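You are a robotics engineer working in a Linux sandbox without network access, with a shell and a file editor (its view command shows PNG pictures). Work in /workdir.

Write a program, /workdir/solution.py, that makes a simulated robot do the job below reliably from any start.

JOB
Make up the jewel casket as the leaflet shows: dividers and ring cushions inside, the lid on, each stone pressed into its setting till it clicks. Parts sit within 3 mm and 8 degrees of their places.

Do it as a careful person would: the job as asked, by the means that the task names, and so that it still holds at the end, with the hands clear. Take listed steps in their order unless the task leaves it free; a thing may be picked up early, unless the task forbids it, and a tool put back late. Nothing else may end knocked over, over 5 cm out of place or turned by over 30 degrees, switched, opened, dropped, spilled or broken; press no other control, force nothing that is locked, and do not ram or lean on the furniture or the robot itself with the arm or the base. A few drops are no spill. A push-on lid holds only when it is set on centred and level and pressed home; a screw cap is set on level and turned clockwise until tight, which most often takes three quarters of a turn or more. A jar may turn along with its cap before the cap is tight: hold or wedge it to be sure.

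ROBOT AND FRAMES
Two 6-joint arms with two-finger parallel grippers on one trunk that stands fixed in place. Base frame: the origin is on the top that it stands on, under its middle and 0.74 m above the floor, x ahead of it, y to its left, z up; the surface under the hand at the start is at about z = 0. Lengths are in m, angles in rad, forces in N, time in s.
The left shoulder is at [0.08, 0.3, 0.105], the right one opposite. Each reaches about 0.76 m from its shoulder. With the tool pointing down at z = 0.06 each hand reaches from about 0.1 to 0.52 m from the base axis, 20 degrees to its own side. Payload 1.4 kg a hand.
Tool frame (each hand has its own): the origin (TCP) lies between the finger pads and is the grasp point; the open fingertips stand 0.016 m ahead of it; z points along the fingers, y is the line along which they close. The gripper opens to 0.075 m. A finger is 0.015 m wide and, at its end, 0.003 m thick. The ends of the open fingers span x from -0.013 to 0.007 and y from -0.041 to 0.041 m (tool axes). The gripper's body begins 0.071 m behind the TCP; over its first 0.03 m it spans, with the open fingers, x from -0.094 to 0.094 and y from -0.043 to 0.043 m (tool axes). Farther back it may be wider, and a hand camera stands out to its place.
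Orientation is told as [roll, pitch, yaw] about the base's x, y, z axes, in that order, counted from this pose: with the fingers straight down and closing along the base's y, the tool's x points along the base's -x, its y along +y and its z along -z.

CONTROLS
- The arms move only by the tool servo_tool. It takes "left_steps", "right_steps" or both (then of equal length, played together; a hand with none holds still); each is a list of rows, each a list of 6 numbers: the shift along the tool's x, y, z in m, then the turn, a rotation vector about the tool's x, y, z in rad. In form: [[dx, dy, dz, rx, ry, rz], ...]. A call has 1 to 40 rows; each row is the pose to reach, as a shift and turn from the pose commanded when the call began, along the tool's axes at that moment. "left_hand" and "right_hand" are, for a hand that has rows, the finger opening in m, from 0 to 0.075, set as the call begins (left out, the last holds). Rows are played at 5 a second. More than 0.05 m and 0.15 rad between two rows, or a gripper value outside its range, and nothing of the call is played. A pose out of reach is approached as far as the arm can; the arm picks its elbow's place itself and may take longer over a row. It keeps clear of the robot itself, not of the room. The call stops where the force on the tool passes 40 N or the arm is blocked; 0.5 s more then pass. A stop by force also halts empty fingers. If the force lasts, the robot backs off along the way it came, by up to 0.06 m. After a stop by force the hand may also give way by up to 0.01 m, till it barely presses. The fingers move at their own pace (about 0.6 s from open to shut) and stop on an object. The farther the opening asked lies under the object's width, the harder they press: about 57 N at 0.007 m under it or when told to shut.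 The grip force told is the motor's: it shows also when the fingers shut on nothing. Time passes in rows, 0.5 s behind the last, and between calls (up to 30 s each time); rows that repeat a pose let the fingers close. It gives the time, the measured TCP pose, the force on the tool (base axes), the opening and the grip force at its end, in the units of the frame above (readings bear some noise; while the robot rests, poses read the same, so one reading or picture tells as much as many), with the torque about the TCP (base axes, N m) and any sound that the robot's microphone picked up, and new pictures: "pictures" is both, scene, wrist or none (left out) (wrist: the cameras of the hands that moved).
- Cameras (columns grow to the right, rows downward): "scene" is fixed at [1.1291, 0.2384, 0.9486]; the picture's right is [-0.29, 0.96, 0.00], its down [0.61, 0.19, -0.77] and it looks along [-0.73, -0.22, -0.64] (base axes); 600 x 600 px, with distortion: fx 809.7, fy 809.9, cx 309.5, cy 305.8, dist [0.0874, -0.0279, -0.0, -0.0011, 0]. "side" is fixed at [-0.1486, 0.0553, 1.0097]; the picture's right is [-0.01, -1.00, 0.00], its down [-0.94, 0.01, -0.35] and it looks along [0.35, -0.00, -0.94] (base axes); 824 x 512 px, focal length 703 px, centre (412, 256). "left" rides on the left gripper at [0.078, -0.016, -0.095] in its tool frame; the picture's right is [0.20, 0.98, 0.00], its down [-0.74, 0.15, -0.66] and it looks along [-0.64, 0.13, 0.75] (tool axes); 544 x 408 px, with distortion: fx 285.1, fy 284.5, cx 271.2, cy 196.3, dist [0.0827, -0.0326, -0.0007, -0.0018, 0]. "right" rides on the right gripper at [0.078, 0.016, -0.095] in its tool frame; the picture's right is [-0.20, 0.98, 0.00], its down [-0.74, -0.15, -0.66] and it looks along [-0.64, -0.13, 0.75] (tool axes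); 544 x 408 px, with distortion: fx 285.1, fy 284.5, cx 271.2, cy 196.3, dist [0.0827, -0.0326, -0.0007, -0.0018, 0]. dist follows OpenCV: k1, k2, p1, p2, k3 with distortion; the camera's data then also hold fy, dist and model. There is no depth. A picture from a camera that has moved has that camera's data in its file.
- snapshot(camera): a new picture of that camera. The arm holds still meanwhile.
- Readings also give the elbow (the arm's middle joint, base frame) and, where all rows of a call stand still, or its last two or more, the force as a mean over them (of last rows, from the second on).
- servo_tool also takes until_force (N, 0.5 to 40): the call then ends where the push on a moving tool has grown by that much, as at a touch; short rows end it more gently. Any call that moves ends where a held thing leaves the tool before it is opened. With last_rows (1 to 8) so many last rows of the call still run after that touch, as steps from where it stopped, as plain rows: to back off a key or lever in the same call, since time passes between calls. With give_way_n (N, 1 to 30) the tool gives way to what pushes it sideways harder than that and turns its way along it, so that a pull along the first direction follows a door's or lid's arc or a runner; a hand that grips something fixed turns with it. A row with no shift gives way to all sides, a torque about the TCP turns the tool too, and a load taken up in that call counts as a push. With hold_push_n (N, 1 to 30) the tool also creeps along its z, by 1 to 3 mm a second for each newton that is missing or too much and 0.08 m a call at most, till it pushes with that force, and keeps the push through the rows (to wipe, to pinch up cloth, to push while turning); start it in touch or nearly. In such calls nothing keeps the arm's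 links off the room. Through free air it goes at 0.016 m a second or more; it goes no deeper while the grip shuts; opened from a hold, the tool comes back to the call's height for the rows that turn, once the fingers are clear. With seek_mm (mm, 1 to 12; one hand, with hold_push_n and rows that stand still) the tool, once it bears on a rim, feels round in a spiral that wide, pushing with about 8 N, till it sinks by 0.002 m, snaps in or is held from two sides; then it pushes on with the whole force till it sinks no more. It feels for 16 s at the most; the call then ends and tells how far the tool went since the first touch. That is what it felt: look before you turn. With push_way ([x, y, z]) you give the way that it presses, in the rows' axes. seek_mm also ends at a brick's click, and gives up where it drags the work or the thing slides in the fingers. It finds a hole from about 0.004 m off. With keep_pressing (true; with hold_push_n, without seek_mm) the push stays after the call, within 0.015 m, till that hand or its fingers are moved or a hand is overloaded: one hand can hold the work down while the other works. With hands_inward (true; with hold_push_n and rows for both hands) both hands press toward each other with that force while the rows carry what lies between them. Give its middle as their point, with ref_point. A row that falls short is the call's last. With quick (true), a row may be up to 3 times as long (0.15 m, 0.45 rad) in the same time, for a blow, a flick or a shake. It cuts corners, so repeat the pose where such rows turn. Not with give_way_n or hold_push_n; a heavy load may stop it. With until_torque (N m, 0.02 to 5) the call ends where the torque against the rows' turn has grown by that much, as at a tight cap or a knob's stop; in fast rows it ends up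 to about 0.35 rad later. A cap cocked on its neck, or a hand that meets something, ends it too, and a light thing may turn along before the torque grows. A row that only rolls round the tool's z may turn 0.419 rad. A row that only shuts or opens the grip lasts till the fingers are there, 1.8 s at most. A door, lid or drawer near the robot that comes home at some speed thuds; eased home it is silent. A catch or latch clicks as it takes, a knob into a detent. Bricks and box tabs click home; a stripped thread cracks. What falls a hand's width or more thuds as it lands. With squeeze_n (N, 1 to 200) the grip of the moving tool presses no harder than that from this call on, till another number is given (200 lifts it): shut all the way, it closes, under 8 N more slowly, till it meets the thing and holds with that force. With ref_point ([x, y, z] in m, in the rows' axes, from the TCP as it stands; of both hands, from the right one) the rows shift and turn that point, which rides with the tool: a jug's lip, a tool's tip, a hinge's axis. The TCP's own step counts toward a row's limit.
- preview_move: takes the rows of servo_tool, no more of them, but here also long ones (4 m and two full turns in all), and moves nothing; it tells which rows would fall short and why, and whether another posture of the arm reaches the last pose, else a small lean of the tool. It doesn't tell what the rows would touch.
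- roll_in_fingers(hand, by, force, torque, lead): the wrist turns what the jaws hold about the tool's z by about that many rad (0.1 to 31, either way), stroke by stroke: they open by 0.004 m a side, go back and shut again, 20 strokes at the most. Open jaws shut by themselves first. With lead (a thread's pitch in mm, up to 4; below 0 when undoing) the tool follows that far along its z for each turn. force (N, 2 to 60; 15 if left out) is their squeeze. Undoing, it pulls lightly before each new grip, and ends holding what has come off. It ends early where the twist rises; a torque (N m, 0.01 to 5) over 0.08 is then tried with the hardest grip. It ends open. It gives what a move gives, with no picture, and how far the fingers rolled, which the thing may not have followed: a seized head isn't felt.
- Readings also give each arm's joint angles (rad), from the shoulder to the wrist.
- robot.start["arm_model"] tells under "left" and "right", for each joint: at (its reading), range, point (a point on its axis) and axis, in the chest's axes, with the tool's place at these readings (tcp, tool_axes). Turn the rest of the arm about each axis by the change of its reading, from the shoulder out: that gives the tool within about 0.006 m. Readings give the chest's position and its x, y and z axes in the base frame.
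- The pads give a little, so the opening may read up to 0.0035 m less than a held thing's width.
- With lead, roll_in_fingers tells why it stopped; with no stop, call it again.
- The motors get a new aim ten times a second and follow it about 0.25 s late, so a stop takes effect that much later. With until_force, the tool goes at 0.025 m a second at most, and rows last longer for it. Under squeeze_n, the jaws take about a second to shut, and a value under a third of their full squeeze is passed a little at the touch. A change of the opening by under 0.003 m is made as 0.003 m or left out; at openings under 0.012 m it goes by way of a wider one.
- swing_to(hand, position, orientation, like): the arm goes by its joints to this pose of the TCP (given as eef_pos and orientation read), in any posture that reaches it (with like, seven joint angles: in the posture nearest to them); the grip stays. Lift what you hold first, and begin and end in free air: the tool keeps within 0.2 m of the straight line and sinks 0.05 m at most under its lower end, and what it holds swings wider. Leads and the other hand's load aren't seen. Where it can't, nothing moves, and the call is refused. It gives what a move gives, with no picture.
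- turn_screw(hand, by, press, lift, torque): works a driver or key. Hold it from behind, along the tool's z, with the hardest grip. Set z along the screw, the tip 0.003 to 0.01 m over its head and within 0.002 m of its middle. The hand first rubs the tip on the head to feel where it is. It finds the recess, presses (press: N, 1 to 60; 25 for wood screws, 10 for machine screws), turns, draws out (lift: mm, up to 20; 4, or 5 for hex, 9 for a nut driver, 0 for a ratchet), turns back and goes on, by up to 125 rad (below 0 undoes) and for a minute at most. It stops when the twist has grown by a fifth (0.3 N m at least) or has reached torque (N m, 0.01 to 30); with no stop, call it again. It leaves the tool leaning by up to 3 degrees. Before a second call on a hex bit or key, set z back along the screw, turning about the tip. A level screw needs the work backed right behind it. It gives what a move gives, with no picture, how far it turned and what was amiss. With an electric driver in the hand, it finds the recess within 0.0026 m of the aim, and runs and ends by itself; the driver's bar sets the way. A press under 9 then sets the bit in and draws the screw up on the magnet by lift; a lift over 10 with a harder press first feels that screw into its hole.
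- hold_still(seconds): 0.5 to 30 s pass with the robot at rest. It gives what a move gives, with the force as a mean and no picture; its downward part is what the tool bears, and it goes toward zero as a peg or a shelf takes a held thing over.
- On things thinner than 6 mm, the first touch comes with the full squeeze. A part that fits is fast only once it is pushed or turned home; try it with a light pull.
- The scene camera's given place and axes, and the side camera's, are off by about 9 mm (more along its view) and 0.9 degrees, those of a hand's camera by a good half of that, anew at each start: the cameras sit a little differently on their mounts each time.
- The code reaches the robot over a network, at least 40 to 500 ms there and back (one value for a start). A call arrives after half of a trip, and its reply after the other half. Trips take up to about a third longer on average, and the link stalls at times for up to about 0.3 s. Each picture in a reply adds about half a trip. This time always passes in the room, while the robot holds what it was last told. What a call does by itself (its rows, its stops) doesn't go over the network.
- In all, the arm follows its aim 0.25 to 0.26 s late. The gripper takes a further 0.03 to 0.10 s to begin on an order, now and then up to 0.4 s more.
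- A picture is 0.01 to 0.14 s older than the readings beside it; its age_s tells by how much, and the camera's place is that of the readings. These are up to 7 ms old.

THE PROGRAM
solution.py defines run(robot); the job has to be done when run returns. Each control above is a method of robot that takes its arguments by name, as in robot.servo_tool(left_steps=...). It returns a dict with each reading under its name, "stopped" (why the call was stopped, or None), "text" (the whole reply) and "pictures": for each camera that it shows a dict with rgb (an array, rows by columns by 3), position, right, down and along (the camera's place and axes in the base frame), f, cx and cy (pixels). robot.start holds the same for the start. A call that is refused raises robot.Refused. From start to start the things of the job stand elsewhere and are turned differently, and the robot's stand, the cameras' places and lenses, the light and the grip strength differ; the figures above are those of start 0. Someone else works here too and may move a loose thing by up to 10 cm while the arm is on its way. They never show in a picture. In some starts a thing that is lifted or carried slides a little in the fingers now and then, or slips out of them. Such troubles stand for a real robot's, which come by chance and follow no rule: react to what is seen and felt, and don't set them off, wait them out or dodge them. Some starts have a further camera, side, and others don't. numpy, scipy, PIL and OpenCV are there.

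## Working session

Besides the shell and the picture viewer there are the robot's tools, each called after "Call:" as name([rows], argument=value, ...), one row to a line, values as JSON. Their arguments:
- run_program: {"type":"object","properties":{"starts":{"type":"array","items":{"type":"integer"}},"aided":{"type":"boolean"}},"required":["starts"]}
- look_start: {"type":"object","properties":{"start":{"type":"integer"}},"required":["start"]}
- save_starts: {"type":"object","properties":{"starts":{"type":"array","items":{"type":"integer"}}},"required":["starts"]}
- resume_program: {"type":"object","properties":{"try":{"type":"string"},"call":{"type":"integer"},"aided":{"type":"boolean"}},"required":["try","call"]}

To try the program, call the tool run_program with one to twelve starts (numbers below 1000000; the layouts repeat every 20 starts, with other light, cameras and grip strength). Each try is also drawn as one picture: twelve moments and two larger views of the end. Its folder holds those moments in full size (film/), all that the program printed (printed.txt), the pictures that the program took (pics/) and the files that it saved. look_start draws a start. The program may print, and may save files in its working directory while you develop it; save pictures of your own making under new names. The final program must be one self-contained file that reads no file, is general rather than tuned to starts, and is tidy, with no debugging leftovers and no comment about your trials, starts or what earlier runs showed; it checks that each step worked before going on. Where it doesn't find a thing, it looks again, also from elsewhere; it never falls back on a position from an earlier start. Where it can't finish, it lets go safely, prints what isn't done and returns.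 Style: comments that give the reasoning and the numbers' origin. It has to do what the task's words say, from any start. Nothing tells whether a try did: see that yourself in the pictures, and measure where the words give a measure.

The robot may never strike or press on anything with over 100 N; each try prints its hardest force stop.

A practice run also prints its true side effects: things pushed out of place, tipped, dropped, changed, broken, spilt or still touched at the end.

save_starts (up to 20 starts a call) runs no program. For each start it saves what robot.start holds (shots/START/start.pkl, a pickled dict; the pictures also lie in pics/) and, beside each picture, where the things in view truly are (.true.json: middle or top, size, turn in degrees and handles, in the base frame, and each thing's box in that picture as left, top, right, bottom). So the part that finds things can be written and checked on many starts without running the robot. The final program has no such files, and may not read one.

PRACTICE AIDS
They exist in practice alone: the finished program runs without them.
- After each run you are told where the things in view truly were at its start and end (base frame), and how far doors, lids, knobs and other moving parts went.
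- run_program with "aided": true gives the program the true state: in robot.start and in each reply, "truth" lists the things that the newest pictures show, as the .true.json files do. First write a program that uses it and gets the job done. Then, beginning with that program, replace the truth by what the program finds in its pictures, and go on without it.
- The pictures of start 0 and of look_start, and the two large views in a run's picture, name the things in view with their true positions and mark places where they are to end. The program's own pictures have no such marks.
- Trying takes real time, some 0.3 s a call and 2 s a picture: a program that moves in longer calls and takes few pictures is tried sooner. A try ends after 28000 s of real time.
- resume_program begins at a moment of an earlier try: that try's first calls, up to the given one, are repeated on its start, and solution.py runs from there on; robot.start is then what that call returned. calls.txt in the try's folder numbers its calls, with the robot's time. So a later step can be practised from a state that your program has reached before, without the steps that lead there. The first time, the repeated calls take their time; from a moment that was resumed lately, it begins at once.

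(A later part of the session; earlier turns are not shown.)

```bash
cd /workdir; cat src/80_job*
```

```text
# ---------------------------------------------------------------- the job

ATTEMPTS = 12  # for each part; finding a dropped one again can take several
WEDGED = 0.5 * MM  # a top that is felt this much too high is not yet down
ALL_ROUND = [np.r_[way, 0] for radius in (1.2, 2.5) for way in oval(radius, radius, 8)[[0, 4, 2, 6, 1, 5, 3, 7]] * MM]


class Job:
    """Fits the parts one by one. Each is taken, brought to its seat, put in and checked."""

    def __init__(self, robot):
        self.bench = Bench(robot)
        self.planner = Planner(self.bench)
        self.last = None  # the part that was last worked on
        self.source = None  # the tool's pose when it was taken
        self.shunned = []

    def make_up(self):
        self.bench.survey()
        for kind in KIT:
            while self.bench.free_seats(kind):
                self._fit_one(kind)

    def _fit_one(self, kind):
        self.shunned, failures, stops = [], 0, 0
        while failures < ATTEMPTS and stops < ATTEMPTS:
            try:
                if failures:
                    self.free_hands()
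                arm, part, direct = self._take(kind)
                if direct and self._bring_home(arm, part):
                    print(f'{kind.name}: fitted')
                    return
                stops += 1
                self._set_down(arm, part)
            except Trouble as trouble:
                print(f'{kind.name}: {trouble}')
                failures += 1
        raise Trouble(f'the {kind.name} could not be fitted')

    # ------------------------------------------------------------ taking a part

    def _next_part(self, kind):
        near = np.zeros(3) if self.last is None else self.last.middle
        if self.bench.missing(kind):
            self.bench.search(kind, near)
        return min(self.bench.loose(kind), key=lambda part: part.doubts + length(part.middle - near))

    def _take(self, kind):
        """Looks at a part from the side and then from over the grip, until the grip that is best
        for what the views show is the one that the hand is over. Then takes it. If two views leave
        it unsure which way up the part lies, a third comes from yet another side."""
        bench, views, eyes = self.bench, [], []
        part = self.last = self._next_part(kind)
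        note('take', None, None, kind=kind.name, at=part.middle * 1e3)  #D
        prospects = self.planner.prospects(part)
        arm = min(bench.arms, key=lambda arm: length(arm.foot - part.middle))
        for _ in range(9):
            pick = self.planner.pick(part, prospects, shunned=self.shunned)
            settled, planned = len(views) > (1 if part.sure else 3), []
            if pick:
                arm, over = pick.arm, raised(pick.tool, HOVER)
                note('  pick', arm, over, score=round(pick.score, 2), lean=round(pick.lean / DEG), gap=pick.gap * 1e3, part=part)  #D
                if settled and self._is_over(pick):
                    self.shunned.append(pick)
                    return arm, part, self._grasp(pick, part) and pick.direct
                planned = [apply(over, arm.mount[:3, 3])]
            if pick and (settled or len(views) % 2):
                self.shunned.append(pick)
                bench.go(arm, over, gap=pick.gap)
                if self._is_over(pick):
                    self.shunned.pop()
            else:
                bench.go(arm, self.planner.side_view(arm, part, eyes + planned), gap=WIDE_OPEN)
            views.append(bench.look(arm))
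            eyes.append(views[-1].eye)
            if part not in bench.parts:
                raise Trouble('it is no longer where it was')
            if not bench.locate(part, views[-4:]):
                views = views[-1:] if bench.locate(part, views[-1:]) else []
        part.doubts += 1
        raise Trouble('no sure grip was found')

    @staticmethod
    def _is_over(pick):
        """Whether the hand is near enough for its calibration to hold all the way to the grip."""
        arm, over = pick.arm, raised(pick.tool, HOVER)
        return (length(over[:3, 3] - arm.tool[:3, 3]) < 12 * MM
                and angle_between(over, arm.tool) < 25 * DEG and abs(arm.gap - pick.gap) < 2.5 * MM)

    def _grasp(self, pick, part):
        """Closes the fingers on a part and lifts it. Gives whether it lies flat between them."""
        arm = pick.arm
        tolerance = np.array([1.5, 3, 1] if part.kind in STONES else [2.5, 4, 1.5]) * MM
        for height in (11, 7, 7, 7):  # the arm may overshoot, and can only go down exactly
            arm.move(raised(pick.tool, height * MM), stride=0.01)
            left = arm.lower(pick.tool)
            if left > 3 * MM:
                raise Trouble('the fingers came down on something')
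            goal = apply(raised(pick.tool, max(left, 0)), (0, 0, 0))  # so little short will do
            if (np.abs(apply(inverse(arm.tool), goal)) < tolerance).all():
                break
        if left > MM:
            arm.ease()
        arm.set_gap(0, squeeze_n=part.kind.squeeze)
        note('  closed', arm, pick.tool, gap=round(arm.gap * 1e3, 1), width=pick.width * 1e3)  #D
        if not 0.4 * pick.width < arm.gap < pick.width + 3 * MM:
            found = 'something wider' if arm.gap > pick.width else 'nothing'
            arm.set_gap(pick.gap, squeeze_n=200)
            raise Trouble(f'the fingers closed on {found}')
        # Closing centres the part between the pads; along them, it stays where it lay.
        offset = to_twist(inverse(arm.tool) @ pick.tool) * (1, 0, 1, 0, 1, 0)
        arm.load, arm.load_gap = part, arm.gap
        part.hold = from_twist(offset) @ inverse(pick.tool) @ part.place
        self.source = arm.tool
        self._check_hold(arm, part)  #D
        arm.move(raised(arm.tool, 20 * MM), stride=0.006)
        return arm.gap < pick.width + 0.5 * MM

    def _check_hold(self, arm, part):
        """Looks, and compares the part in the fingers with how it was taken."""
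        view = self.bench.look(arm)
        seen = part.in_hand(self.bench.alone(part, view), arm.tool)
        note('  hold', None, None, part=part, slid=None if seen is None else np.r_[(apply(seen, part.kind.middle) - apply(part.hold, part.kind.middle)) * 1e3, to_twist(seen @ inverse(part.hold))[3:] / DEG], gap=round(arm.gap * 1e3, 1))  #D
        if seen is not None and part.kind is LID:
            part.hold = seen

    def _let_go(self, arm):
        """Opens the fingers a little, and rises."""
        arm.ease()
        part = arm.unload()
        arm.set_gap(max(arm.gap + RELEASE + 4 * MM * (part.kind is CUSHION), 0.013), squeeze_n=200)
        arm.move(raised(arm.tool, HOVER), stride=0.008)

    def _set_down(self, arm, part):
        """Sets a part on a free place of the mat, to be taken anew; failing that, where it was."""
        for _ in range(3):
            tool = self.planner.stop(arm, part)
            on_mat = tool is not None
            tool = tool if on_mat else self.source
            note('set down', arm, tool, tilt=round(tilt_of(tool @ part.hold) / DEG), on_mat=on_mat)  #D
            self.bench.go(arm, raised(tool, HOVER))
            self._check_hold(arm, part)
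            others = [thing for other in self.bench.parts if other is not part for thing in other.obstacles()]
            if clearance(tool @ part.hold, part.kind.corners, others) > 2 * MM:
                break
        if on_mat:
            tool = raised(tool, MAT_TOP - apply(tool @ part.hold, part.kind.corners)[:, 2].min())
        arm.move(raised(tool, 9 * MM), stride=0.01)
        arm.lower(raised(tool, -MM))
        self._let_go(arm)
        if on_mat and tilt_of(part.place) < 40 * DEG:
            part.place = level(part.place, MAT_TOP)
        self.shunned = []
        self.bench.look(arm)

    def free_hands(self):
        """After trouble: gets rid of what is held without dropping it, and rises."""
        for arm in sorted(self.bench.arms, key=lambda arm: arm.load is None):
            arm.ease()
            if arm.load is not None:
                arm.rise()
                self._set_down(arm, arm.load)
            if arm.gap < 0.013:
                arm.set_gap(0.013, squeeze_n=200)
            arm.rise()

    # ------------------------------------------------------------ putting a part in

    def _bring_home(self, arm, part):
        """Puts the held part into a seat, unless it needs another grip. Gives whether it did.
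        A divider is tried more often, since it stands poorly outside its clips."""
        for _ in range(5 if part.kind in DIVIDERS else 2):
            put = self.planner.put(arm, part)
            if put is None:
                break
            try:
                self._put_in(arm, part, put)
                return True
            except Trouble as trouble:
                if arm.load is None:
                    raise
                print(f'{part.kind.name}: {trouble}')
                arm.ease()
                arm.rise()
        return False

    def _put_in(self, arm, part, put):
        kind, bench = part.kind, self.bench

        def tool_at(height, along=0.0, pitch=0.0):
            """The tool's pose with the part this far from its seat, by the newest view."""
            return (bench.seat_pose(kind, put.seat) @ put.turn
                    @ pose((along, 0, height), (0, pitch, 0)) @ inverse(part.hold))

        note('put', arm, put.tool, seat=put.seat)  #D
        drop = release_height(kind, part.hold)
        start = kind.lead + drop
        bench.go(arm, tool_at(start + 0.025))
        self._check_hold(arm, part)
        arm.move(tool_at(start + 9 * MM), stride=0.008)
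        self._check_hold(arm, part)
        if kind in DIVIDERS:
            self._slot_divider(arm, part, tool_at)
        elif kind is CUSHION:
            if arm.lower(tool_at(drop), ALL_ROUND) > 3 * MM:
                raise Trouble('it does not go in between the dividers')
        elif kind is LID:
            if arm.lower(tool_at(0), ALL_ROUND) > 2 * MM:
                raise Trouble('it does not go into the rim')
            for force in (6, 12, 12, 6):
                arm.creep(tool_at(0), force)
        else:
            arm.heard = ''
            arm.lower(tool_at(1.5 * MM))  # the mouth of the setting holds it 1.8 mm over its seat
            self._press_till_click(arm, tool_at(0), 23)
        note('  in', arm, tool_at(0))  #D
        self._let_go(arm)
        self._confirm(arm, part, put)

    def _slot_divider(self, arm, part, tool_at):
        """The divider is only 1 mm shorter than the casket, and the rim has no chamfer. So one end
        dips in first and is pushed to its wall; then the other end is sure to clear the rim.
        Further down, the ends find their slots between the ribs, again one after the other.
        Heights are counted from the seat: the rim is 30 mm over it, and the ribs 21.7 mm."""
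        dip = 3.5 * MM / part.kind.size[0]
        end = max((1, -1), key=lambda end: arm.reach(tool_at(33 * MM, 0, end * dip)[None])[1][0])
        across = tool_at(0)[:3, 1]
        feel = [across * shift * MM for shift in (1.2, -1.2, 2.4, -2.4)]
        left = arm.lower(tool_at(29.5 * MM, -2.5 * MM * end, end * dip))
        if left > 1.5 * MM:
            raise Trouble('it does not clear the rim')
        for along, height in ((0, 29.5), (2, 29), (3.5, 28.7), (3.5, 28.4)):
            arm.creep(tool_at(height * MM + min(left, 0), along * MM * end, end * dip))
            note('      wall', arm, tool_at(29 * MM, 0, end * dip))  #D
        arm.lower(tool_at(27.5 * MM, 2 * MM * end, end * dip))  # lest that end rise over the rim
        if arm.lower(tool_at(25.5 * MM, 2 * MM * end, end * dip / 4)) > 1.5 * MM:
            raise Trouble('it does not clear the rim')
        # With that end at its wall, the divider is half a millimetre off the middle.
        shift = (inverse(tool_at(0) @ part.hold) @ arm.tool @ part.hold)[0, 3] - 0.5 * MM * end
        part.hold = part.hold @ pose((-shift, 0, 0))
        arm.ease()
        self.bench.look(arm)
        for _ in range(2):  # the wall may have dragged it off the line of its slots
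            arm.creep(tool_at(25 * MM, 0, end * dip / 4))
        for height, pitch, push in ((20.5, end * dip * 0.6, 1), (16, 0, 1), (0, 0, 3)):
            if arm.lower(tool_at(height * MM, 0, pitch), feel, push) > 2 * MM:
                raise Trouble('it does not go into its slots')

    @staticmethod
    def _press_till_click(arm, goal, most):
        """Presses harder and harder, in steps of 5 N. The robot itself stops at 40 N."""
        for force in range(3, most + 1, 5):
            if not arm.clicked:
                arm.creep(goal, force, RUBBING_LAG if force < 5 else MOST_LAG)
                note('      press', arm, goal, force=force, heard=arm.heard)  #D
        if not arm.clicked: note('  no click', arm, goal)  #D

    # ------------------------------------------------------------ checking a part

    def _confirm(self, arm, part, put):
        """Counts a part as fitted once touch, sight or sound shows it in its seat."""
        seat = self.bench.seat_pose(part.kind, put.seat) @ put.turn
        if part.kind is LID:
            self._confirm_lid(arm, part, seat)
        elif part.kind in STONES:
            self._confirm_stone(arm, part, put.seat)
        else:
            self._confirm_inset(arm, part, seat)
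        part.seat = put.seat

    def _confirm_inset(self, arm, part, seat):
        """A divider or a cushion is home when its top is felt at the right height. One that has
        wedged on its way down is pushed, and felt anew."""
        for force in (10, 18, 25, 0):
            part.place = seat
            excess = self._press_top(arm, part, force)
            if excess < WEDGED:
                break
        if not -4 * MM < excess < 1.5 * MM:
            raise Trouble(f'its top is {excess / MM:.0f} mm off')
        part.place = seat

    def _confirm_lid(self, arm, part, seat):
        if not part.locate([self.bench.look(arm)], [box(seat, 1, 1, -1, 0)]):
            raise Trouble('it is not to be seen on the casket')
        note('  lid', None, None, off=to_twist(inverse(seat) @ part.place) * np.r_[[1e3] * 3, [1 / DEG] * 3])  #D
        if length(part.place[:3, 3] - seat[:3, 3]) > 2.5 * MM or angle_between(part.place, seat) > 2 * DEG:
            raise Trouble('it does not sit in the rim')
        self.bench.lid = part

    def _confirm_stone(self, arm, part, seat):
        """If the fingertips met the bezel first, the stone has not clicked yet, or has popped out
        again. It is then pressed on its top. If it lies at its full depth and stays silent under
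        the hardest push, pulling at it would only lift the lid."""
        bench = self.bench
        for presses in range(3):
            part.seat, part.place = seat, bench.seat_pose(part.kind, seat)
            blob = part.blob_in(bench.alone(part, bench.look(arm)))
            note('  done', None, None, part=part, miss=blob and round(blob.miss(part.middle) * 1e3, 1))  #D
            if blob and arm.clicked:
                return
            if not blob or blob.miss(part.middle) > 3 * MM:
                break
            if presses < 2:
                part.seat = None
                excess = self._press_top(arm, part, 33)
            elif excess < -0.5 * MM:
                print(f'{part.kind.name}: no click was heard, but it sits at its full depth')
                return
        part.seat = None
        raise Trouble('it has not clicked into its setting')

    def _press_top(self, arm, part, force):
        """Feels for a part's top with the fingertips and, if need be, presses it with up to some
        force. Gives how much higher than due the top was; the arm's flex makes that read 1 to
        2 mm low."""
        gap = 0.016 if part.kind is CUSHION else 0.0
        tool = self.planner.touch(arm, part, gap)
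        arm.move(raised(tool, HOVER), stride=0.01, gap=gap)
        self.bench.look(arm)
        arm.move(raised(tool, 9 * MM), stride=0.01)
        arm.lower(raised(tool, -5 * MM), push=3)
        excess = arm.tool[2, 3] - tool[2, 3]
        note('  touch', arm, tool, across=round(abs(tool[:3, 1] @ part.place[:3, 0]), 2), excess=round(excess * 1e3, 1))  #D
        if part.kind in STONES:
            self._press_till_click(arm, tool, force)
        elif excess >= WEDGED:
            for share in (0.4, 0.7, 1, 1):
                arm.creep(tool, share * force)
                note('      push', arm, tool, force=share * force)  #D
        arm.ease()
        arm.move(raised(arm.tool, HOVER), stride=0.01)
        return excess

    def undone(self):
        return [f'{len(self.bench.free_seats(kind))} x {kind.name}'
                for kind in KIT if self.bench.free_seats(kind)]


def run(robot):
    job = Job(robot)
    try:
        job.make_up()
    except (Trouble, robot.Refused) as trouble:
        print(f'Stopped, because {trouble}. Not fitted: {", ".join(job.undone())}.')
    try:
        job.free_hands()
        for arm in job.bench.arms:
            job.bench.park(arm)
    except (Trouble, robot.Refused) as trouble:
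        print(f'The hands could not withdraw fully, because {trouble}.')
```

```bash
cd /workdir; cat dev/x7.py dev/x6.py dev/build.sh dev/full.py dev/logtail.py; cat src/30_model*
```

```text
def experiment(robot):
    job=Job(robot); b=job.bench; b.survey(); arm=b.arms[0]
    place=flat(-.1394,-.2571,0)
    u=unit((place[:3,3]-arm.foot)*(1,1,0))
    t=place@grip((0,0,7),.4,14,275,30,-6).pose
    def ask(tag,q):
        T0=arm.chain.forward(arm.angles)[0]
        _print(tag,len(q),robot.r.preview_move(right_steps=to_twist(inverse(T0)@arm.chain.forward(np.array(q))[0]).tolist())['text'][22:150].replace("the arm would meet the robot's body",'body'))
    Q=lambda ds,zs:list(arm.calibration.angles_for(pose((np.outer(ds,u)+np.outer(zs,UP))*MM)@t)[0])
    def tests():
        st=list(np.linspace(*[arm.posture(arm._station(p)) for p in (arm.tool,t)],4))
        ask('direct',Q([0],[0]))
        ask('radial',Q([40,24,12,8,4,0,-4,-8,-12],[0]*9))
        ask('st+30',st+Q([30],[0]))
        ask('st+diag',st+Q([60,50,40,30,20,10,5,0,-4,-8,-12],[70,50,30,15,5,0,0,0,0,0,0]))
        ask('down',Q([0]*10,[30,20,10,5,0,-4,-8,-12,-16,-20]))
        ask('down30',Q([30]*10,[30,20,10,5,0,-4,-8,-12,-16,-20]))
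    b.go(arm,pose((.012,-.03,.045))@t,gap=.0182); b.look(arm); tests()
    b.go(arm,raised(place@grip((0,0,7),.4,14,305,12).pose,HOVER)); b.look(arm); _print('blocked',arm.tool[:3,3]*1e3); tests()
def experiment(robot):
    job=Job(robot); b=job.bench; b.survey()
    b.lid=Panel(LID,b.casket@LID.seats[0])
    part=min([p for p in b.parts if p.kind in STONES],key=lambda p:length(p.middle-b.arms[0].foot))
    _print('foot',b.arms[0].foot*1e3,part.kind.name,part.middle*1e3)
    kind=part.kind; near=part.middle
    job._next_part=lambda k:(b.search(k,near) if b.missing(k) else 0,min(b.loose(k),key=lambda p:length(p.middle-near)))[1]
    for k in range(8):
        try:
            if k: job.free_hands()
            arm,part,direct=job._take(kind)
            print('taken',direct,round(arm.gap*1e3,1))
            job._set_down(arm,part); print('set down',part.middle*1e3); break
        except Trouble as t: print(t)
    job.free_hands(); b.look(b.arms[0])
#!/bin/bash
# usage: build.sh [dev tail file]; none -> final
cd /workdir
if [ -z "$1" ]; then cat src/[0-9]*.py | grep -v '  #D$' > solution.py; else cat src/[0-9]*.py dev/trace.py dev/$1.py > solution.py; fi
python3 -m py_compile solution.py && wc -l solution.py
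experiment=_run


import pickle, traceback, time
class Logged:
    def __init__(s,r): s.r=r; s.start=r.start; s.Refused=r.Refused; s.log=[('start',{},r.start,'')]; s.tag=''; s.truth=r.start.get('truth')
    def __getattr__(s,n):
        def f(**k):
            o=getattr(s.r,n)(**k); s.log.append((n,k,o,s.tag))
            if o.get('pictures') and 'truth' in o: s.truth=o['truth']
            return o
        return f
np.set_printoptions(suppress=True,linewidth=200,precision=2)
def run(robot):
    global LOG
    LOG=Logged(robot); t=time.process_time()
    try: experiment(LOG)
    except Exception: print(traceback.format_exc()[-1500:])
    print('calls',len(LOG.log),'pics',sum(len(l[2].get('pictures') or ()) for l in LOG.log),'cpu %.0f'%(time.process_time()-t))
    pickle.dump(LOG.log,open('log.pkl','wb'))


# ---------------------------------------------------------------- the arm's model

JOINTS = [0, 1, 3, 4, 5, 6]  # the readings list seven; the third does not exist on this arm
TOOL_DOWN = np.diag([-1.0, 1.0, -1.0])  # the tool's axes at roll, pitch and yaw 0


def tool_pose(position, yaw=0.0, pitch=0.0, roll=0.0):
    matrix = pose(position)
    matrix[:3, :3] = Rotation.from_euler('xyz', (roll, pitch, yaw)).as_matrix() @ TOOL_DOWN
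    return matrix


class Chain:
    """An arm's nominal kinematics in the base frame, from robot.start['arm_model']."""

    def __init__(self, model, chest):
        self.axes = unit(np.array(model['axis'], float)[JOINTS])
        self.points = np.array(model['point'], float)[JOINTS] + chest
        self.zero = np.array(model['at'], float)[JOINTS]
        self.limits = np.array(model['range'], float)[JOINTS]
        self.tool = pose(np.array(model['tcp']) + chest)
        self.tool[:3, :3] = Rotation.from_matrix(np.array(model['tool_axes']).T).as_matrix()

    def forward(self, angles):
        """The tool's pose, and each joint's axis and a point on it."""
        turns = pose(self.points, (angles - self.zero)[..., None] * self.axes) @ pose(-self.points)
        for k in range(1, 6):
            turns[..., k, :, :] = turns[..., k - 1, :, :] @ turns[..., k, :, :]
        axes = (turns[..., :3, :3] @ self.axes[..., None])[..., 0]
        points = (turns[..., :3, :3] @ self.points[..., None])[..., 0] + turns[..., :3, 3]
        return turns[..., 5, :, :] @ self.tool, axes, points

    def jacobian(self, angles):
        """The tool's pose, and how its shift and turn in the base frame follow each joint."""
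        tool, axes, points = self.forward(angles)
        shifts = np.cross(axes, tool[..., None, :3, 3] - points)
        return tool, np.concatenate([shifts, axes], -1).swapaxes(-1, -2)

    def solve(self, targets, seed=None):
        """Joint angles for tool poses, elbow up and whatever the limits, and which were found."""
        shape, targets = targets.shape[:-2], targets.reshape(-1, 4, 4)
        angles = self._seed(targets) if seed is None else np.tile(seed, (len(targets), 1))
        unsolved = np.arange(len(targets))
        for _ in range(20):
            tool, slope = self.jacobian(angles[unsolved])
            error = to_twist(targets[unsolved] @ inverse(tool))
            error[:, :3] = targets[unsolved, :3, 3] - tool[:, :3, 3]
            back = slope.swapaxes(1, 2)
            step = np.linalg.solve(back @ slope + 1e-5 * np.eye(6), back @ error[..., None])[..., 0]
            angles[unsolved] += step / np.maximum(np.abs(step).max(1, keepdims=True) / 0.4, 1)
            unsolved = unsolved[np.abs(error).max(1) > 1e-4]
            if not len(unsolved):
                break
        found = ~np.isin(np.arange(len(targets)), unsolved)
        return angles.reshape(shape + (6,)), found.reshape(shape)

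    def _seed(self, targets):
        """A half-bent arm that points at the wrist's place, with the hand rolled to suit."""
        wrist = apply(targets, (-0.044, 0, -0.2)) - self.points[0]
        bearing = np.arctan2(wrist[:, 1], wrist[:, 0])
        roll = (yaw_of(targets[:, :3, :3] @ TOOL_DOWN) - bearing + np.pi) % (2 * np.pi) - np.pi
        angles = np.tile([0, 0.3, 1.6, 1.2, np.pi / 2, 0], (len(targets), 1))
        angles[:, 0] = bearing * np.sign(self.axes[0, 2])
        angles[:, 5] = roll * np.sign(self.axes[5, 2])
        return angles

    def room(self, angles, skin, lens):
        """How far some points of the hand and its camera stay from the arm's own base plate,
        shoulder and upper arm. The robot ends a move where they would meet; the sizes are fitted
        to where preview_move says so, within about 6 mm."""
        tool, _, points = self.forward(angles)
        plate = self.points[0] * (1, 1, 0) + np.array([(0, -78, 22), (0, 78, 22)]) * MM
        shoulder, elbow = points[..., 1:2, :], points[..., 2:3, :]
        hand = apply(tool, np.vstack([skin, lens + np.array([4, 0, -15]) * MM]))
        thickness = np.r_[np.zeros(len(skin)), 19 * MM]
        return np.min([(distance_to_segment(hand, start, end) - thickness).min(-1) - radius * MM
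                       for start, end, radius in ((*plate, 45), (shoulder, shoulder, 50),
                                                  (shoulder, elbow, 34))], 0)

    def apart(self, angles):
        """How much further than needed wrist and TCP stay from the other arm's first axis. The
        robot ends a move at about 0.11 m from the upper arm that stands there."""
        tool, _, points = self.forward(angles)
        spots = np.concatenate([points[..., 3:, :], tool[..., None, :3, 3]], -2)
        return length(spots[..., :2] - self.points[0, :2] * (1, -1)).min(-1) - 0.13

    def load(self, angles):
        """The torque of the arm's own weight about each joint, from rough link masses in kg."""
        tool, axes, points = self.forward(angles)
        shoulder, elbow, pitch, yaw, roll = np.moveaxis(points, -2, 0)[1:]
        masses = [(1.15, (shoulder + elbow) / 2), (0.7, (elbow + pitch) / 2), (0.45, yaw),
                  (0.37, roll), (0.75, apply(tool, (-0.035, 0, -0.1)))]
        torque = np.zeros(np.shape(angles))
        for link, (mass, middle) in enumerate(masses, start=2):
            moment = np.cross(middle[..., None, :] - points[..., :link, :], -9.81 * mass * UP)
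            torque[..., :link] += (axes[..., :link, :] * moment).sum(-1)
        return torque


class Calibration:
    """A Kalman filter for where the hand truly is, given the joint readings.

    Its 28 states are errors of: the arm's base (a twist), the joints' zeros, the hand on its
    flange (a twist), the stiffness of four joints, and what else holds only near the present
    posture. The spreads and the two tables below come from fitting these states to views of
    the bench; they leave about 0.4 mm and 0.1 degrees.
    """

    BASE, ZEROS, FLANGE, FLEX, LOCAL = (slice(0, 6), slice(6, 12), slice(12, 18), slice(18, 22),
                                        slice(22, 28))
    FLEX_PER_NM = np.array([0, 0.07, 0.06, 0.48, 0.28, 0]) * DEG
    BACKLASH = np.array([0.1, 0.02, 0.01, 0.02, 0.05, 0.06]) * DEG
    LOCAL_SPREAD = np.array([0.08, 0.06, 0.08, 0.12, 0.12, 0.15]) * DEG

    def __init__(self, chain):
        self.chain = chain
        self.base = np.eye(4)
        self.state = np.zeros(28)
        self.covariance = np.diag(np.r_[
            np.array([30, 30, 5]) * MM, np.array([0.3, 0.7, 6]) * DEG,
            np.array([0.6, 0.9, 0.9, 2.5, 2.0, 2.2]) * DEG,
            np.array([0.6, 0.8, 1.0]) * MM, np.full(3, 0.3 * DEG),
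            np.array([0.04, 0.1, 0.2, 0.25]) * DEG, self.LOCAL_SPREAD] ** 2)
        self.sense = np.zeros(6)  # the side of its backlash that each joint last drove on

    def travel(self, change):
        """The further the joints have turned, the less of the local errors still holds."""
        self.sense = np.clip(self.sense + change / 0.003, -1, 1)
        keep = np.ones(28)
        keep[self.LOCAL] = np.exp(-np.linalg.norm(change) / 0.8 - 0.01)
        self.state *= keep
        self.covariance *= np.outer(keep, keep)
        self.covariance[self.LOCAL, self.LOCAL] += np.diag(
            (1 - keep[self.LOCAL] ** 2) * self.LOCAL_SPREAD ** 2)

    def _joint_errors(self, angles):
        flex = self.FLEX_PER_NM + np.r_[0, self.state[self.FLEX], 0]
        return (self.state[self.ZEROS] + self.state[self.LOCAL] - self.BACKLASH * self.sense
                + flex * self.chain.load(angles))

    def ends(self):
        return self.base @ from_twist(self.state[self.BASE]), from_twist(self.state[self.FLANGE])

    def tool(self, angles):
        """The true pose of the tool in the bench frame at these readings."""
        base, flange = self.ends()
        return base @ self.chain.forward(angles + self._joint_errors(angles))[0] @ flange

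    def limits(self):
        """The lowest and the highest readings. The stated range binds both the readings, which
        the robot will not command beyond it, and the true angles, which meet a stop there."""
        low, high = self.chain.limits.T
        return low - np.minimum(self.state[self.ZEROS], 0), high - np.maximum(self.state[self.ZEROS], 0)

    def margin(self, angles):
        low, high = self.limits()
        return np.minimum(angles - low, high - angles).min(-1)

    def angles_for(self, targets, seed=None):
        """The readings at which the tool truly has these poses, and how far the joints then are
        from their ends (-1 for a pose that is too far away)."""
        base, flange = self.ends()
        angles, found = self.chain.solve(inverse(base) @ targets @ inverse(flange), seed)
        angles = angles - self._joint_errors(angles - self.state[self.ZEROS])
        return angles, np.where(found, self.margin(angles), -1.0)

    def _slope(self, angles):
        """How each state moves the hand, as a twist in the bench frame."""
        base, _ = self.ends()
        tool, axes, points = self.chain.forward(angles + self._joint_errors(angles))
        joints = carry_twist(base) @ np.r_[np.cross(points, axes).T, axes.T]
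        return np.hstack([carry_twist(base), joints, carry_twist(base @ tool),
                          (joints * self.chain.load(angles))[:, 1:5], joints])

    def doubt(self, angles):
        """The covariance of the hand's pose, as a twist in the bench frame."""
        slope = self._slope(angles)
        return slope @ self.covariance @ slope.T

    def correct(self, angles, fit):
        """Takes in a fit of the bench that was made with the doubt above as its covariance.

        Where the bench seems shifted one way, the hand is off the other way. The fit has
        already weighed the picture against the prediction, so its result is passed on to the
        states in full.
        """
        slope = self._slope(angles)
        doubt = slope @ self.covariance @ slope.T
        gain = self.covariance @ slope.T @ np.linalg.inv(doubt)
        self.state -= gain @ to_twist(fit.place)
        self.covariance -= gain @ (doubt - fit.covariance) @ gain.T
```

```bash
cd /workdir; cat runs/029_start25/printed.txt | cut -c1-220 | tail -30; cat src/10_shapes.py | sed -n 120,272p
```

```text
direct 1 
radial 9 short: row 9 (row 9: body; short by 0.007 m and 0.0 rad; no clear posture reaches the last pose f
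st+30 5 
st+diag 15 short: row 15 (row 15: body; short by 0.006 m and 0.0 rad; no clear posture reaches the last pose
down 10 
down30 10 
blocked [-133.8 -261.7   52.5]
direct 1 
radial 9 short: row 8, 9 (row 8: body; short by 0.004 m and 0.0 rad; no clear posture reaches the last pos
st+30 5 
st+diag 15 short: row 14, 15 (row 14: body; short by 0.003 m and 0.0 rad; no clear posture reaches the last 
down 10 
down30 10 
calls 50 pics 17 cpu 7


def cut_square(half, cut):
    return np.array([[sx * (half - cut * k), sy * (half - cut * (1 - k))]
                     for sx in (-1, 1) for sy in (-1, 1) for k in (0, 1)])


def stack(*layers):
    """A solid through several outlines, each given with its height."""
    return np.vstack([np.c_[xy, np.full(len(xy), z)] for xy, z in layers]) * MM


def cabochon(a, b):
    """A stone with a straight girdle under a low dome."""
    layers = (1, 0), (1, 9.6), (0.9, 10.9), (0.7, 12.2), (0.4, 13.3), (0.1, 14)
    return stack(*[(oval(a * scale, b * scale, 20), z) for scale, z in layers])


def rounded_block(a, b, height, radius):
    eighth = unit(np.array(list(itertools.product((0, 1, 2), repeat=3)))[1:])
    corner = np.array([a, b, height / 2]) - radius + eighth * radius
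    return np.vstack([corner * signs + UP * height / 2
                      for signs in itertools.product((-1, 1), repeat=3)]) * MM


class Solid:
    """A convex solid, the colour cue that marks its outline, and how far off it can be seen."""

    def __init__(self, corners, cue, sight=0.35, fine=False):
        self.corners, self.cue, self.sight = corners, cue, sight
        self.fine = fine  # so thin that a wide search would take its neighbour for it


MAT_TOP = 12 * MM
MAT_HALF = np.array([124.5, 309.0]) * MM
MAT_COLOUR = np.array([72.0, 80.0, 74.0])
LEAFLET_HALF, LEAFLET_LENGTH, LEAFLET_LEAN = 0.21, 0.297, 26.5 * DEG  # an A3 sheet on an easel
RIM_TOP = 46 * MM
MAT = Solid(block(-124.8, 123.8, -309.3, 309.3, 11.99, 12), 'mat', sight=0.45)
FRAME = Solid(block(-58.2, 58.2, -80.3, 80.3, 12, 21.3), 'wood')
OPENING = Solid(block(-43.5, 43.5, -65.6, 65.6, 45.19, 45.2), 'lining')
RIBS = [Solid(corners, 'rib', sight=0.22, fine=True)
        for wall in (-1, 1) for side in (-1, 1) for corners in (
            block(side * 2, side * 4.5, wall * 63.8, wall * 61, 16, 37.7),
            block(wall * 41.7, wall * 38.9, -22 + side * 2, -22 + side * 4.5, 16, 37.7),
            block(wall * 41.7, wall * 38.9, 22 + side * 2, 22 + side * 4.5, 16, 37.7))]

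# The finger as three cross-sections along the tool's z. Each has the corners front inside,
# front outside, rear inside and rear outside, as (x, distance from the pad's face).
FINGER_SECTIONS = [
    (13.4, [(6.9, -0.1), (6.9, 2.9), (-4.5, -0.1), (-4.5, 0.9)]),
    (-6.6, [(7.0, 0.4), (5.3, 6.8), (-21.9, 0.15), (-21.9, 1.15)]),
    (-42.0, [(7.0, 2.8), (7.3, 18.7), (-55.7, 3.1), (-55.7, 4.1)]),
    (-66.0, [(8.0, 4.0), (8.0, 24.0), (-92.0, 4.0), (-92.0, 22.0)]),
]
FINGER_COLOUR = np.array([35.0, 32.0, 28.5])  # where the mat has the colour above
FINGERTIP = 14.5 * MM  # ahead of the TCP, found by touching the mat
HAND_BODY = np.array(  # the gripper's body, the heels of its fingers, and the wrist behind it
    list(itertools.product(np.linspace(-94, 12, 8), np.linspace(-43, 43, 7), (-71, -105)))
    + list(itertools.product([-94], np.linspace(-43, 43, 7), [-58]))
    + list(itertools.product(np.linspace(-90, 0, 4), (-45, 0, 45), (-140, -180, -220)))) * MM
HAND_CAMERA = np.array(  # its housing and stalk, as counted from the lens
    list(itertools.product((0, 17, 35), (-18, 0, 18), (0, -19, -38)))
    + list(itertools.product((-25, -50), (-18, 18), (-15, -35)))) * MM
HAND_FACE = block(-94, 0, -60, 60, -72, -66)  # the part of the gripper's body that the camera sees


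def finger_solids(gap):
    """Both fingers in the tool frame, each as three solids from the tip back."""
    rings = [np.array([(x, y, z) for x, y in ring]) * MM + (0, gap / 2, 0)
             for z, ring in FINGER_SECTIONS]
    return [Solid(np.vstack(pair) * (1, side, 1), 'finger')
            for pair in zip(rings, rings[1:]) for side in (-1, 1)]


def hand_points(gap):
    """Points all over the hand, closest together at the fingertips, for finding collisions."""
    rings = np.array([[(x, y, z) for x, y in ring] for z, ring in FINGER_SECTIONS]) * MM
    rings[0, :, 2] = FINGERTIP
    points = []
    for level in (0, 0.15, 0.3, 0.5, 0.75, 1, 1.2, 1.45, 1.7, 2, 2.5, 3):
        k = min(int(level), 2)
        ring = rings[k] + (rings[k + 1] - rings[k]) * (level - k)
        points += [ring[:2] + (ring[2:] - ring[:2]) * share for share in np.linspace(0, 1, 5)]
    finger = np.vstack(points) + (0, gap / 2, 0)
    return np.vstack([finger, finger * (1, -1, 1), HAND_BODY])


class Obstacle:
    """An upright prism with half sizes (a, b) between two heights; round if b is None."""

    def __init__(self, place, a, b, bottom, top):
        self.into = inverse(place @ pose((0, 0, (bottom + top) / 2)))
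        self.half, self.radius = ((0, 0), a) if b is None else ((a, b), 0)
        self.half_height = (top - bottom) / 2
        self.top = apply(place, (0, 0, top))[2]

    def distance(self, points):
        local = np.abs(apply(self.into, points))
        x, y = local[..., 0] - self.half[0], local[..., 1] - self.half[1]
        aside = corner_distance(x, y) - self.radius
        return corner_distance(aside, local[..., 2] - self.half_height)

    def hides(self, points, eye, margin=-0.2 * MM):
        """Which points lie behind it, taken as a box and grown by the margin."""
        half = np.r_[np.add(self.half, self.radius), self.half_height] + margin
        start = apply(self.into, points)
        ray = apply(self.into, eye) - start + 1e-12
        low, high = (-half - start) / ray, (half - start) / ray
        enter, leave = np.minimum(low, high).max(-1), np.maximum(low, high).min(-1)
        return (leave > np.maximum(enter, 0)) & (enter < 1)


def box(place, a, b, bottom, top):
    """An obstacle with its sizes in mm."""
    return Obstacle(place, a * MM, b and b * MM, bottom * MM, top * MM)


def four_walls(place, a, b, thickness, top):
    """A hollow box that stands on the mat, with its outer half sizes in mm."""
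    half = thickness / 2
    return [box(place @ flat(side * x * MM, side * y * MM), u, v, 12, top)
            for side in (-1, 1) for x, y, u, v in ((a - half, 0, half, b), (0, b - half, a, half))]


CASKET_BOX = box(np.eye(4), 47, 69, 12, 46)
FRAME_BOX = box(np.eye(4), 58.2, 80.3, 12, 21.3)
FRAME_BARS = four_walls(np.eye(4), 58.2, 80.3, 11.2, 21.3)
MAT_BOX = box(np.eye(4), 124.5, 309.3, 0, 12)
TABLE_BOX = box(np.eye(4), 330, 600, -50, 0)


def corner_distance(x, y):
    """The signed distance from the quarter plane where both x and y are negative."""
    return np.hypot(np.maximum(x, 0), np.maximum(y, 0)) + np.minimum(np.maximum(x, y), 0)


def clearance(places, points, obstacles, enough=0.03):
    """For each pose, how near the points that it carries come to any obstacle."""
    places = np.reshape(places, (-1, 4, 4))
    room = np.full(len(places), enough)
    # Taken in small clusters, most points are ruled out by the distance of their middle.
    cells = np.unique(np.floor(points / 0.045), axis=0, return_inverse=True)[1].ravel()
    clusters = [points[cells == cell] for cell in range(cells.max() + 1)]
    middles = apply(places, [cluster.mean(0) for cluster in clusters])
    radii = np.array([length(cluster - cluster.mean(0)).max() for cluster in clusters])
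    for obstacle in obstacles:
        near = obstacle.distance(middles) - radii < room[:, None]
        for k in np.flatnonzero(near.any(0)):
            close = near[:, k]
            distance = obstacle.distance(apply(places[close], clusters[k])).min(1)
            room[close] = np.minimum(room[close], distance)
    return room
```

```bash
cd /workdir; sed -n 1,140p src/50_parts.py; cat dev/ed.py; cat dev/trace.py; cat tmp/s125.py
```

```text
# ---------------------------------------------------------------- the parts of the kit
# A part's own frame has its origin in the middle of its foot, and x along its length.

BEZEL_TOP, KNOB_TOP = 11.8, 29.8  # mm over the lid's foot

# The tool's pose in the part's frame, the width between the pads, whether the part has to be set
# down and taken anew before it can go in, and how much worse it is than the ideal grip.
Grip = collections.namedtuple('Grip', 'pose width rough fault')


def grip(point, depth, width, azimuth=0, lean=0, roll=0, rough=False, fault=0.0):
    """A grip whose fingertips reach some depth past a point (mm and degrees). Leaning turns the
    hand about the line along which it closes, so the pads still lie flat; rolling does not."""
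    turned = (pose(np.multiply(point, MM), UP * azimuth * DEG) @ pose(turn=(0, lean * DEG, 0))
              @ pose(turn=(roll * DEG, 0, 0)))
    return Grip(turned @ tool_pose(UP * (FINGERTIP - depth * MM)), width * MM, rough or roll != 0,
                fault + abs(lean) / 60 + abs(roll) / 30 + 0.3 * rough)


def stone_grips(corners, turns):
    """Upright, the tips end 5.7 mm over the stone's foot: on its girdle, yet above the setting.
    From the side or from below they only have to get past its middle. Only a grip across the
    flats is exact; the others serve to get a stone out of a tight place or on to its foot."""
    grips = []
    for azimuth in range(0, 360 // turns, 15):
        width = round(np.ptp(apply(flat(0, 0, 0, -azimuth * DEG), corners)[:, 1]) / MM)
        square = azimuth % 90 == 0
        for lean in range(-180, 180, 6 if square else 18):
            above = abs(lean) < 45
            rolls = (6, 12) if above else (12, 22) if lean % 18 == 0 else ()  # more would slide off the dome
            grips += [grip((0, 0, 7), depth, width, azimuth, lean, roll, azimuth != 0,
                           0.1 * (not above and depth < 2) + 0.3 * (not square))
                      for depth in ([max(1.3 - abs(lean) / 10, 0.4)] if above else [1.3, 3.5])
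                      for roll in [0] + [side * roll for roll in rolls for side in (-1, 1) if square]]
    return grips


def cushion_grips():
    """End to end, by the upper half: the fingers then stay above the dividers."""
    return [grip((0, 0, 11), 0, across, azimuth, lean, roll, azimuth == 0)
            for azimuth, across in ((90, 39), (0, 36)) for lean in range(-180, 180, 6)
            for roll in (0, -10, 10, -20, 20, -30, 30)]


def divider_grips(ideal):
    """Deep, so that the divider does not pivot, and beside its middle, where the other one
    crosses. The ideal place is given along the tool's x, which points toward the camera."""
    return [grip((x, 0, 22), 14, 3, lean=lean, fault=abs(x - ideal) / 60)
            for x in (-22, -12, 12, 22) for lean in range(-24, 25, 6)]


def knob_grips():
    return [grip((0, 0, 22), 4.5, 21, azimuth, lean)
            for azimuth in range(0, 180, 15) for lean in range(-18, 19, 6)]


class Kind:
    """A kind of part. Its seats are (x, y, z, yaw) in mm and degrees, in the frame of the casket or
    of the lid. It looks the same after 1 / turns of a full turn. The last stretch of its way in,
    the lead, has to be straight down. Tilted by one of the rests, it can lie on a level top."""

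    def __init__(self, name, corners, seats, turns, grips, lead, rests=(0,), marks=None,
                 squeeze=200):
        self.name, self.corners, self.grips = name, corners, grips
        self.marks, self.squeeze = marks, squeeze
        self.seats = [flat(x * MM, y * MM, z * MM, yaw * DEG) for x, y, z, yaw in seats]
        self.turns = flat(0, 0, 0, np.arange(turns) * 2 * np.pi / turns)
        self.lead, self.rests = lead * MM, np.array(rests) * DEG
        self.size = corners.max(0)  # half length, half width and height
        self.middle = UP * self.size[2] / 2
        self.radius = np.median(length(corners - self.middle))
        self.round = turns > 4


def divider(name, half, seats, ideal):
    corners = block(-half, half, -1.5, 1.5, 0, 22)
    return Kind(name, corners, seats, 2, divider_grips(ideal), 33, marks=[Solid(corners, 'divider')])


def stone(name, corners, settings, turns, rests=(0, 90, 135), top=BEZEL_TOP):
    """A seated stone's foot lies 2.8 mm under the top of its bezel."""
    return Kind(name, corners, [(x, y, top - 2.8, 0) for x, y in settings], turns,
                stone_grips(corners, turns), 6, rests)


def bezel(shape, middle, top=BEZEL_TOP):
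    return Solid(stack((shape + middle, top - 3.3), (shape + middle, top)), 'gold')


CORNER_SETTINGS = list(itertools.product((-50, 50), (-29, 29)))
OVAL_SETTINGS, SQUARE_SETTINGS = [(0, -30), (0, 30)], [(-36, 0), (36, 0)]
BEZELS = ([bezel(oval(8.6, 8.6), middle) for middle in CORNER_SETTINGS]
          + [bezel(oval(12.56, 8.6), middle) for middle in OVAL_SETTINGS]
          + [bezel(cut_square(8.63, 2.4), middle) for middle in SQUARE_SETTINGS]
          + [bezel(oval(9.5, 9.5), (0, 0), KNOB_TOP)])

LONG_DIVIDER = divider('long divider', 63.5, [(0, 0, 16, 90)], -12)
SHORT_DIVIDER = divider('short divider', 41.5, [(0, -22, 16, 0), (0, 22, 16, 0)], 12)
CUSHION = Kind('cushion', rounded_block(19.2, 17.55, 19.6, 4.1),
               [(-20.2, 0, 16, 90), (20.2, 0, 16, 90)], 2, cushion_grips(), 22, (0, 90, 180),
               squeeze=20)  # narrows the foam by 4 mm, which eases it between the dividers
LID = Kind('lid', np.vstack([block(-68, 68, -46.65, 46.65, 0, 8.5), BEZELS[-1].corners]),
           [(0, 0, 40, 90)], 2, knob_grips(), 10, marks=BEZELS)
TURQUOISE = stone('turquoise', cabochon(6.85, 6.85), CORNER_SETTINGS, 48)
CARNELIAN = stone('carnelian', cabochon(11, 6.9), OVAL_SETTINGS, 2)
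LAPIS = stone('lapis', stack((cut_square(7.08, 1.85), 0), (cut_square(7.08, 1.85), 8.8),
                             (cut_square(3.1, 0.8), 14)), SQUARE_SETTINGS, 4, (0, 90, 135, 180))
AMETHYST = stone('amethyst', cabochon(7.95, 7.95), [(0, 0)], 48, top=KNOB_TOP)
DIVIDERS = [LONG_DIVIDER, SHORT_DIVIDER]
STONES = [TURQUOISE, CARNELIAN, LAPIS, AMETHYST]
KIT = DIVIDERS + [CUSHION, LID] + STONES  # in the leaflet's order


def turned_spread(frame, shift, turn):
    """A covariance given along the tool's axes, for the axes of a pose in the tool frame."""
    turning = np.kron(np.eye(2), frame[:3, :3])
    return turning.T @ spread(shift, turn) @ turning


class Part:
    """One part, and where it is believed to be."""

    def __init__(self, kind, place, whole=True):
        self.kind, self.place = kind, place
        self.whole = whole  # whether all of it was in view when it was spotted
        self.hold = None  # its pose in the tool frame, while a hand has it
        self.seat = None  # its number among the kind's seats, once it is fitted
        self.misses = 0  # the views in a row that should have shown it and did not
        self.seen_from = np.inf  # the distance of the view that placed it
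        self.sure = True  # which way up it lies
        self.doubts = 0.0  # whether it is real: 1 for each time that it could not be taken

    @property
    def middle(self):
        return apply(self.place, self.kind.middle)

    @property
    def corners(self):
def sub(path, old, new):
    path='/workdir/src/'+[f for f in __import__('os').listdir('/workdir/src') if f.startswith(str(path))][0] if not str(path).startswith('/') else path
    s=open(path).read()
    assert s.count(old)==1, (s.count(old), path, old[:70])
    open(path,'w').write(s.replace(old,new))
def between(path, start, end, new):
    """replace from start marker up to (not including) end marker"""
    path='/workdir/src/'+[f for f in __import__('os').listdir('/workdir/src') if f.startswith(str(path))][0] if not str(path).startswith('/') else path
    s=open(path).read()
    assert s.count(start)==1, (s.count(start), start)
    a=s.index(start); b=s.index(end,a+len(start)) if end else len(s)
    open(path,'w').write(s[:a]+new+s[b:])


import pickle, traceback, time
np.set_printoptions(suppress=True,linewidth=250,precision=1,floatmode='fixed')
class Logged:
    def __init__(s,r): s.r=r; s.start=r.start; s.Refused=r.Refused; s.log=[('start',{},r.start,'')]; s.tag=''; s.truth=r.start.get('truth'); s.origin=None
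    def __getattr__(s,n):
        def f(**k):
            o=getattr(s.r,n)(**k); s.log.append((n,k,o,s.tag))
            if o.get('pictures') and 'truth' in o: s.truth=o['truth']
            if o.get('stopped') or o.get('heard'): note('!!',None,None,stopped=o.get('stopped'),heard=o.get('heard'))
            return o
        return f
def note(tag,arm,target,**k):
    s='%4d %s'%(len(LOG.log)-1,tag)
    if arm is not None:
        t=arm.tool; s+=' %s d%s r%s'%(arm.side[0],(t[:3,3]-target[:3,3])*1e3,to_twist(t@inverse(target))[3:]/DEG)
        if tag.startswith('      '): s+=' F%s'%np.array(arm.reply[arm.side+'_ft_force'])
        else: s+=' at%s'%np.round(t[:3,3]*1e3).astype(int)
    p=k.pop('part',None)
    if p is not None:
        s+=' est%s y%.0f t%.0f'%(p.middle*1e3,yaw_of(p.place)/DEG,tilt_of(p.place)/DEG)
        T=[t for t in LOG.truth or [] if p.kind.name in t['name']]
        if T and LOG.origin is not None:
            t=min(T,key=lambda t:length(t['centre']-LOG.origin-p.middle)); s+=' true%s y%.0f t%.0f'%(np.round((t['centre']-LOG.origin)*1e3).astype(int),t['yaw'],t['tilt'])
    TRACE.write(s+''.join(' %s=%s'%i for i in k.items())+'\n'); TRACE.flush()
_print=print
def print(*a):
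    note('** '+' '.join(map(str,a)),None,None)
    if 'fitted' not in str(a[0]) or 'Stopped' in str(a[0]): _print(len(LOG.log)-1,*a)
_look=Bench.look
def _logged_look(s,arm):
    v=_look(s,arm); VIEWS[len(LOG.log)-1]=dict(side=arm.side,camera=v.camera,tool=arm.tool,gap=arm.gap,gain=arm.gain,parts=[(p.kind.name,p.place,p.hold,p.seat) for p in s.parts],casket=s.casket); return v
Bench.look=_logged_look
_run=run
def run(robot):
    global LOG,TRACE,VIEWS
    LOG=Logged(robot); t=time.process_time(); TRACE=open('trace.txt','w'); VIEWS={}
    L=[u for u in robot.start.get('truth') or [] if 'long' in u['name']]
    if L: LOG.origin=np.array(L[0]['centre'])+[.085,-.2,-.023]
    try: experiment(LOG)
    except Exception: _print(" | ".join(l.strip() for l in traceback.format_exc().splitlines() if l.startswith("  File") or not l.startswith(" "))[-330:])
    _print('calls',len(LOG.log),'pics',sum(len(l[2].get('pictures') or ()) for l in LOG.log),'cpu %.0f'%(time.process_time()-t))
    import cv2
    for l in LOG.log:
        for h,p in (l[2].get('pictures') or {}).items(): p.pop('rgb',None) if h in('scene','side') else p.update(rgb=cv2.imencode('.png',p['rgb'])[1])
    pickle.dump((LOG.log,VIEWS,LOG.origin),open('log.pkl','wb'))
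import sys,pickle,itertools,types; sys.path.insert(0,'/workdir/dev')
import numpy as np, cv2, glob
np.set_printoptions(suppress=True,linewidth=200,precision=2)
src=''.join(open(f).read() for f in sorted(glob.glob('/workdir/src/[0-9]*.py')))
m=types.ModuleType('sol'); m.note=lambda *a,**k:None; exec(compile(src,'sol','exec'),m.__dict__)
L,V,O=pickle.load(open('/workdir/runs/024_start125/log.pkl','rb'))
def dec(o):
    o=dict(o); o['pictures']={h:dict(p,rgb=cv2.imdecode(p['rgb'],1)) if 'rgb' in p else p for h,p in (o.get('pictures') or {}).items()}; return o
class R: start=dec(L[0][2])
job=m.Job(R()); b=job.bench; arm=b.arms[0]
S=pickle.load(open('/workdir/tmp/s125.pkl','rb'))
arm.calibration.state=S['state']; arm.calibration.base=S['base']; arm.mount=S['mount']; b.leaflet=S['leaflet']
b.arms[1].calibration.base=arm.calibration.base@m.from_twist(S['state'][:6])
kinds={k.name:k for k in m.KIT}
for n,p,s in S['parts']:
    q=(m.Lump if n not in('lid','long divider','short divider') else m.Panel)(kinds[n],p); q.seat=s; b.parts.append(q)
    if n=='lid': b.lid=q
part=min(b.parts,key=lambda p:m.length(p.middle-(-.139,-.257,.007))); part.place=m.flat(-.1393,-.257,0)
MM,DEG=m.MM,m.DEG
def room(tools,gap):
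    a,mg=arm.calibration.angles_for(tools)
    return arm.chain.room(a,m.hand_points(gap),arm.stated_lens),mg
```

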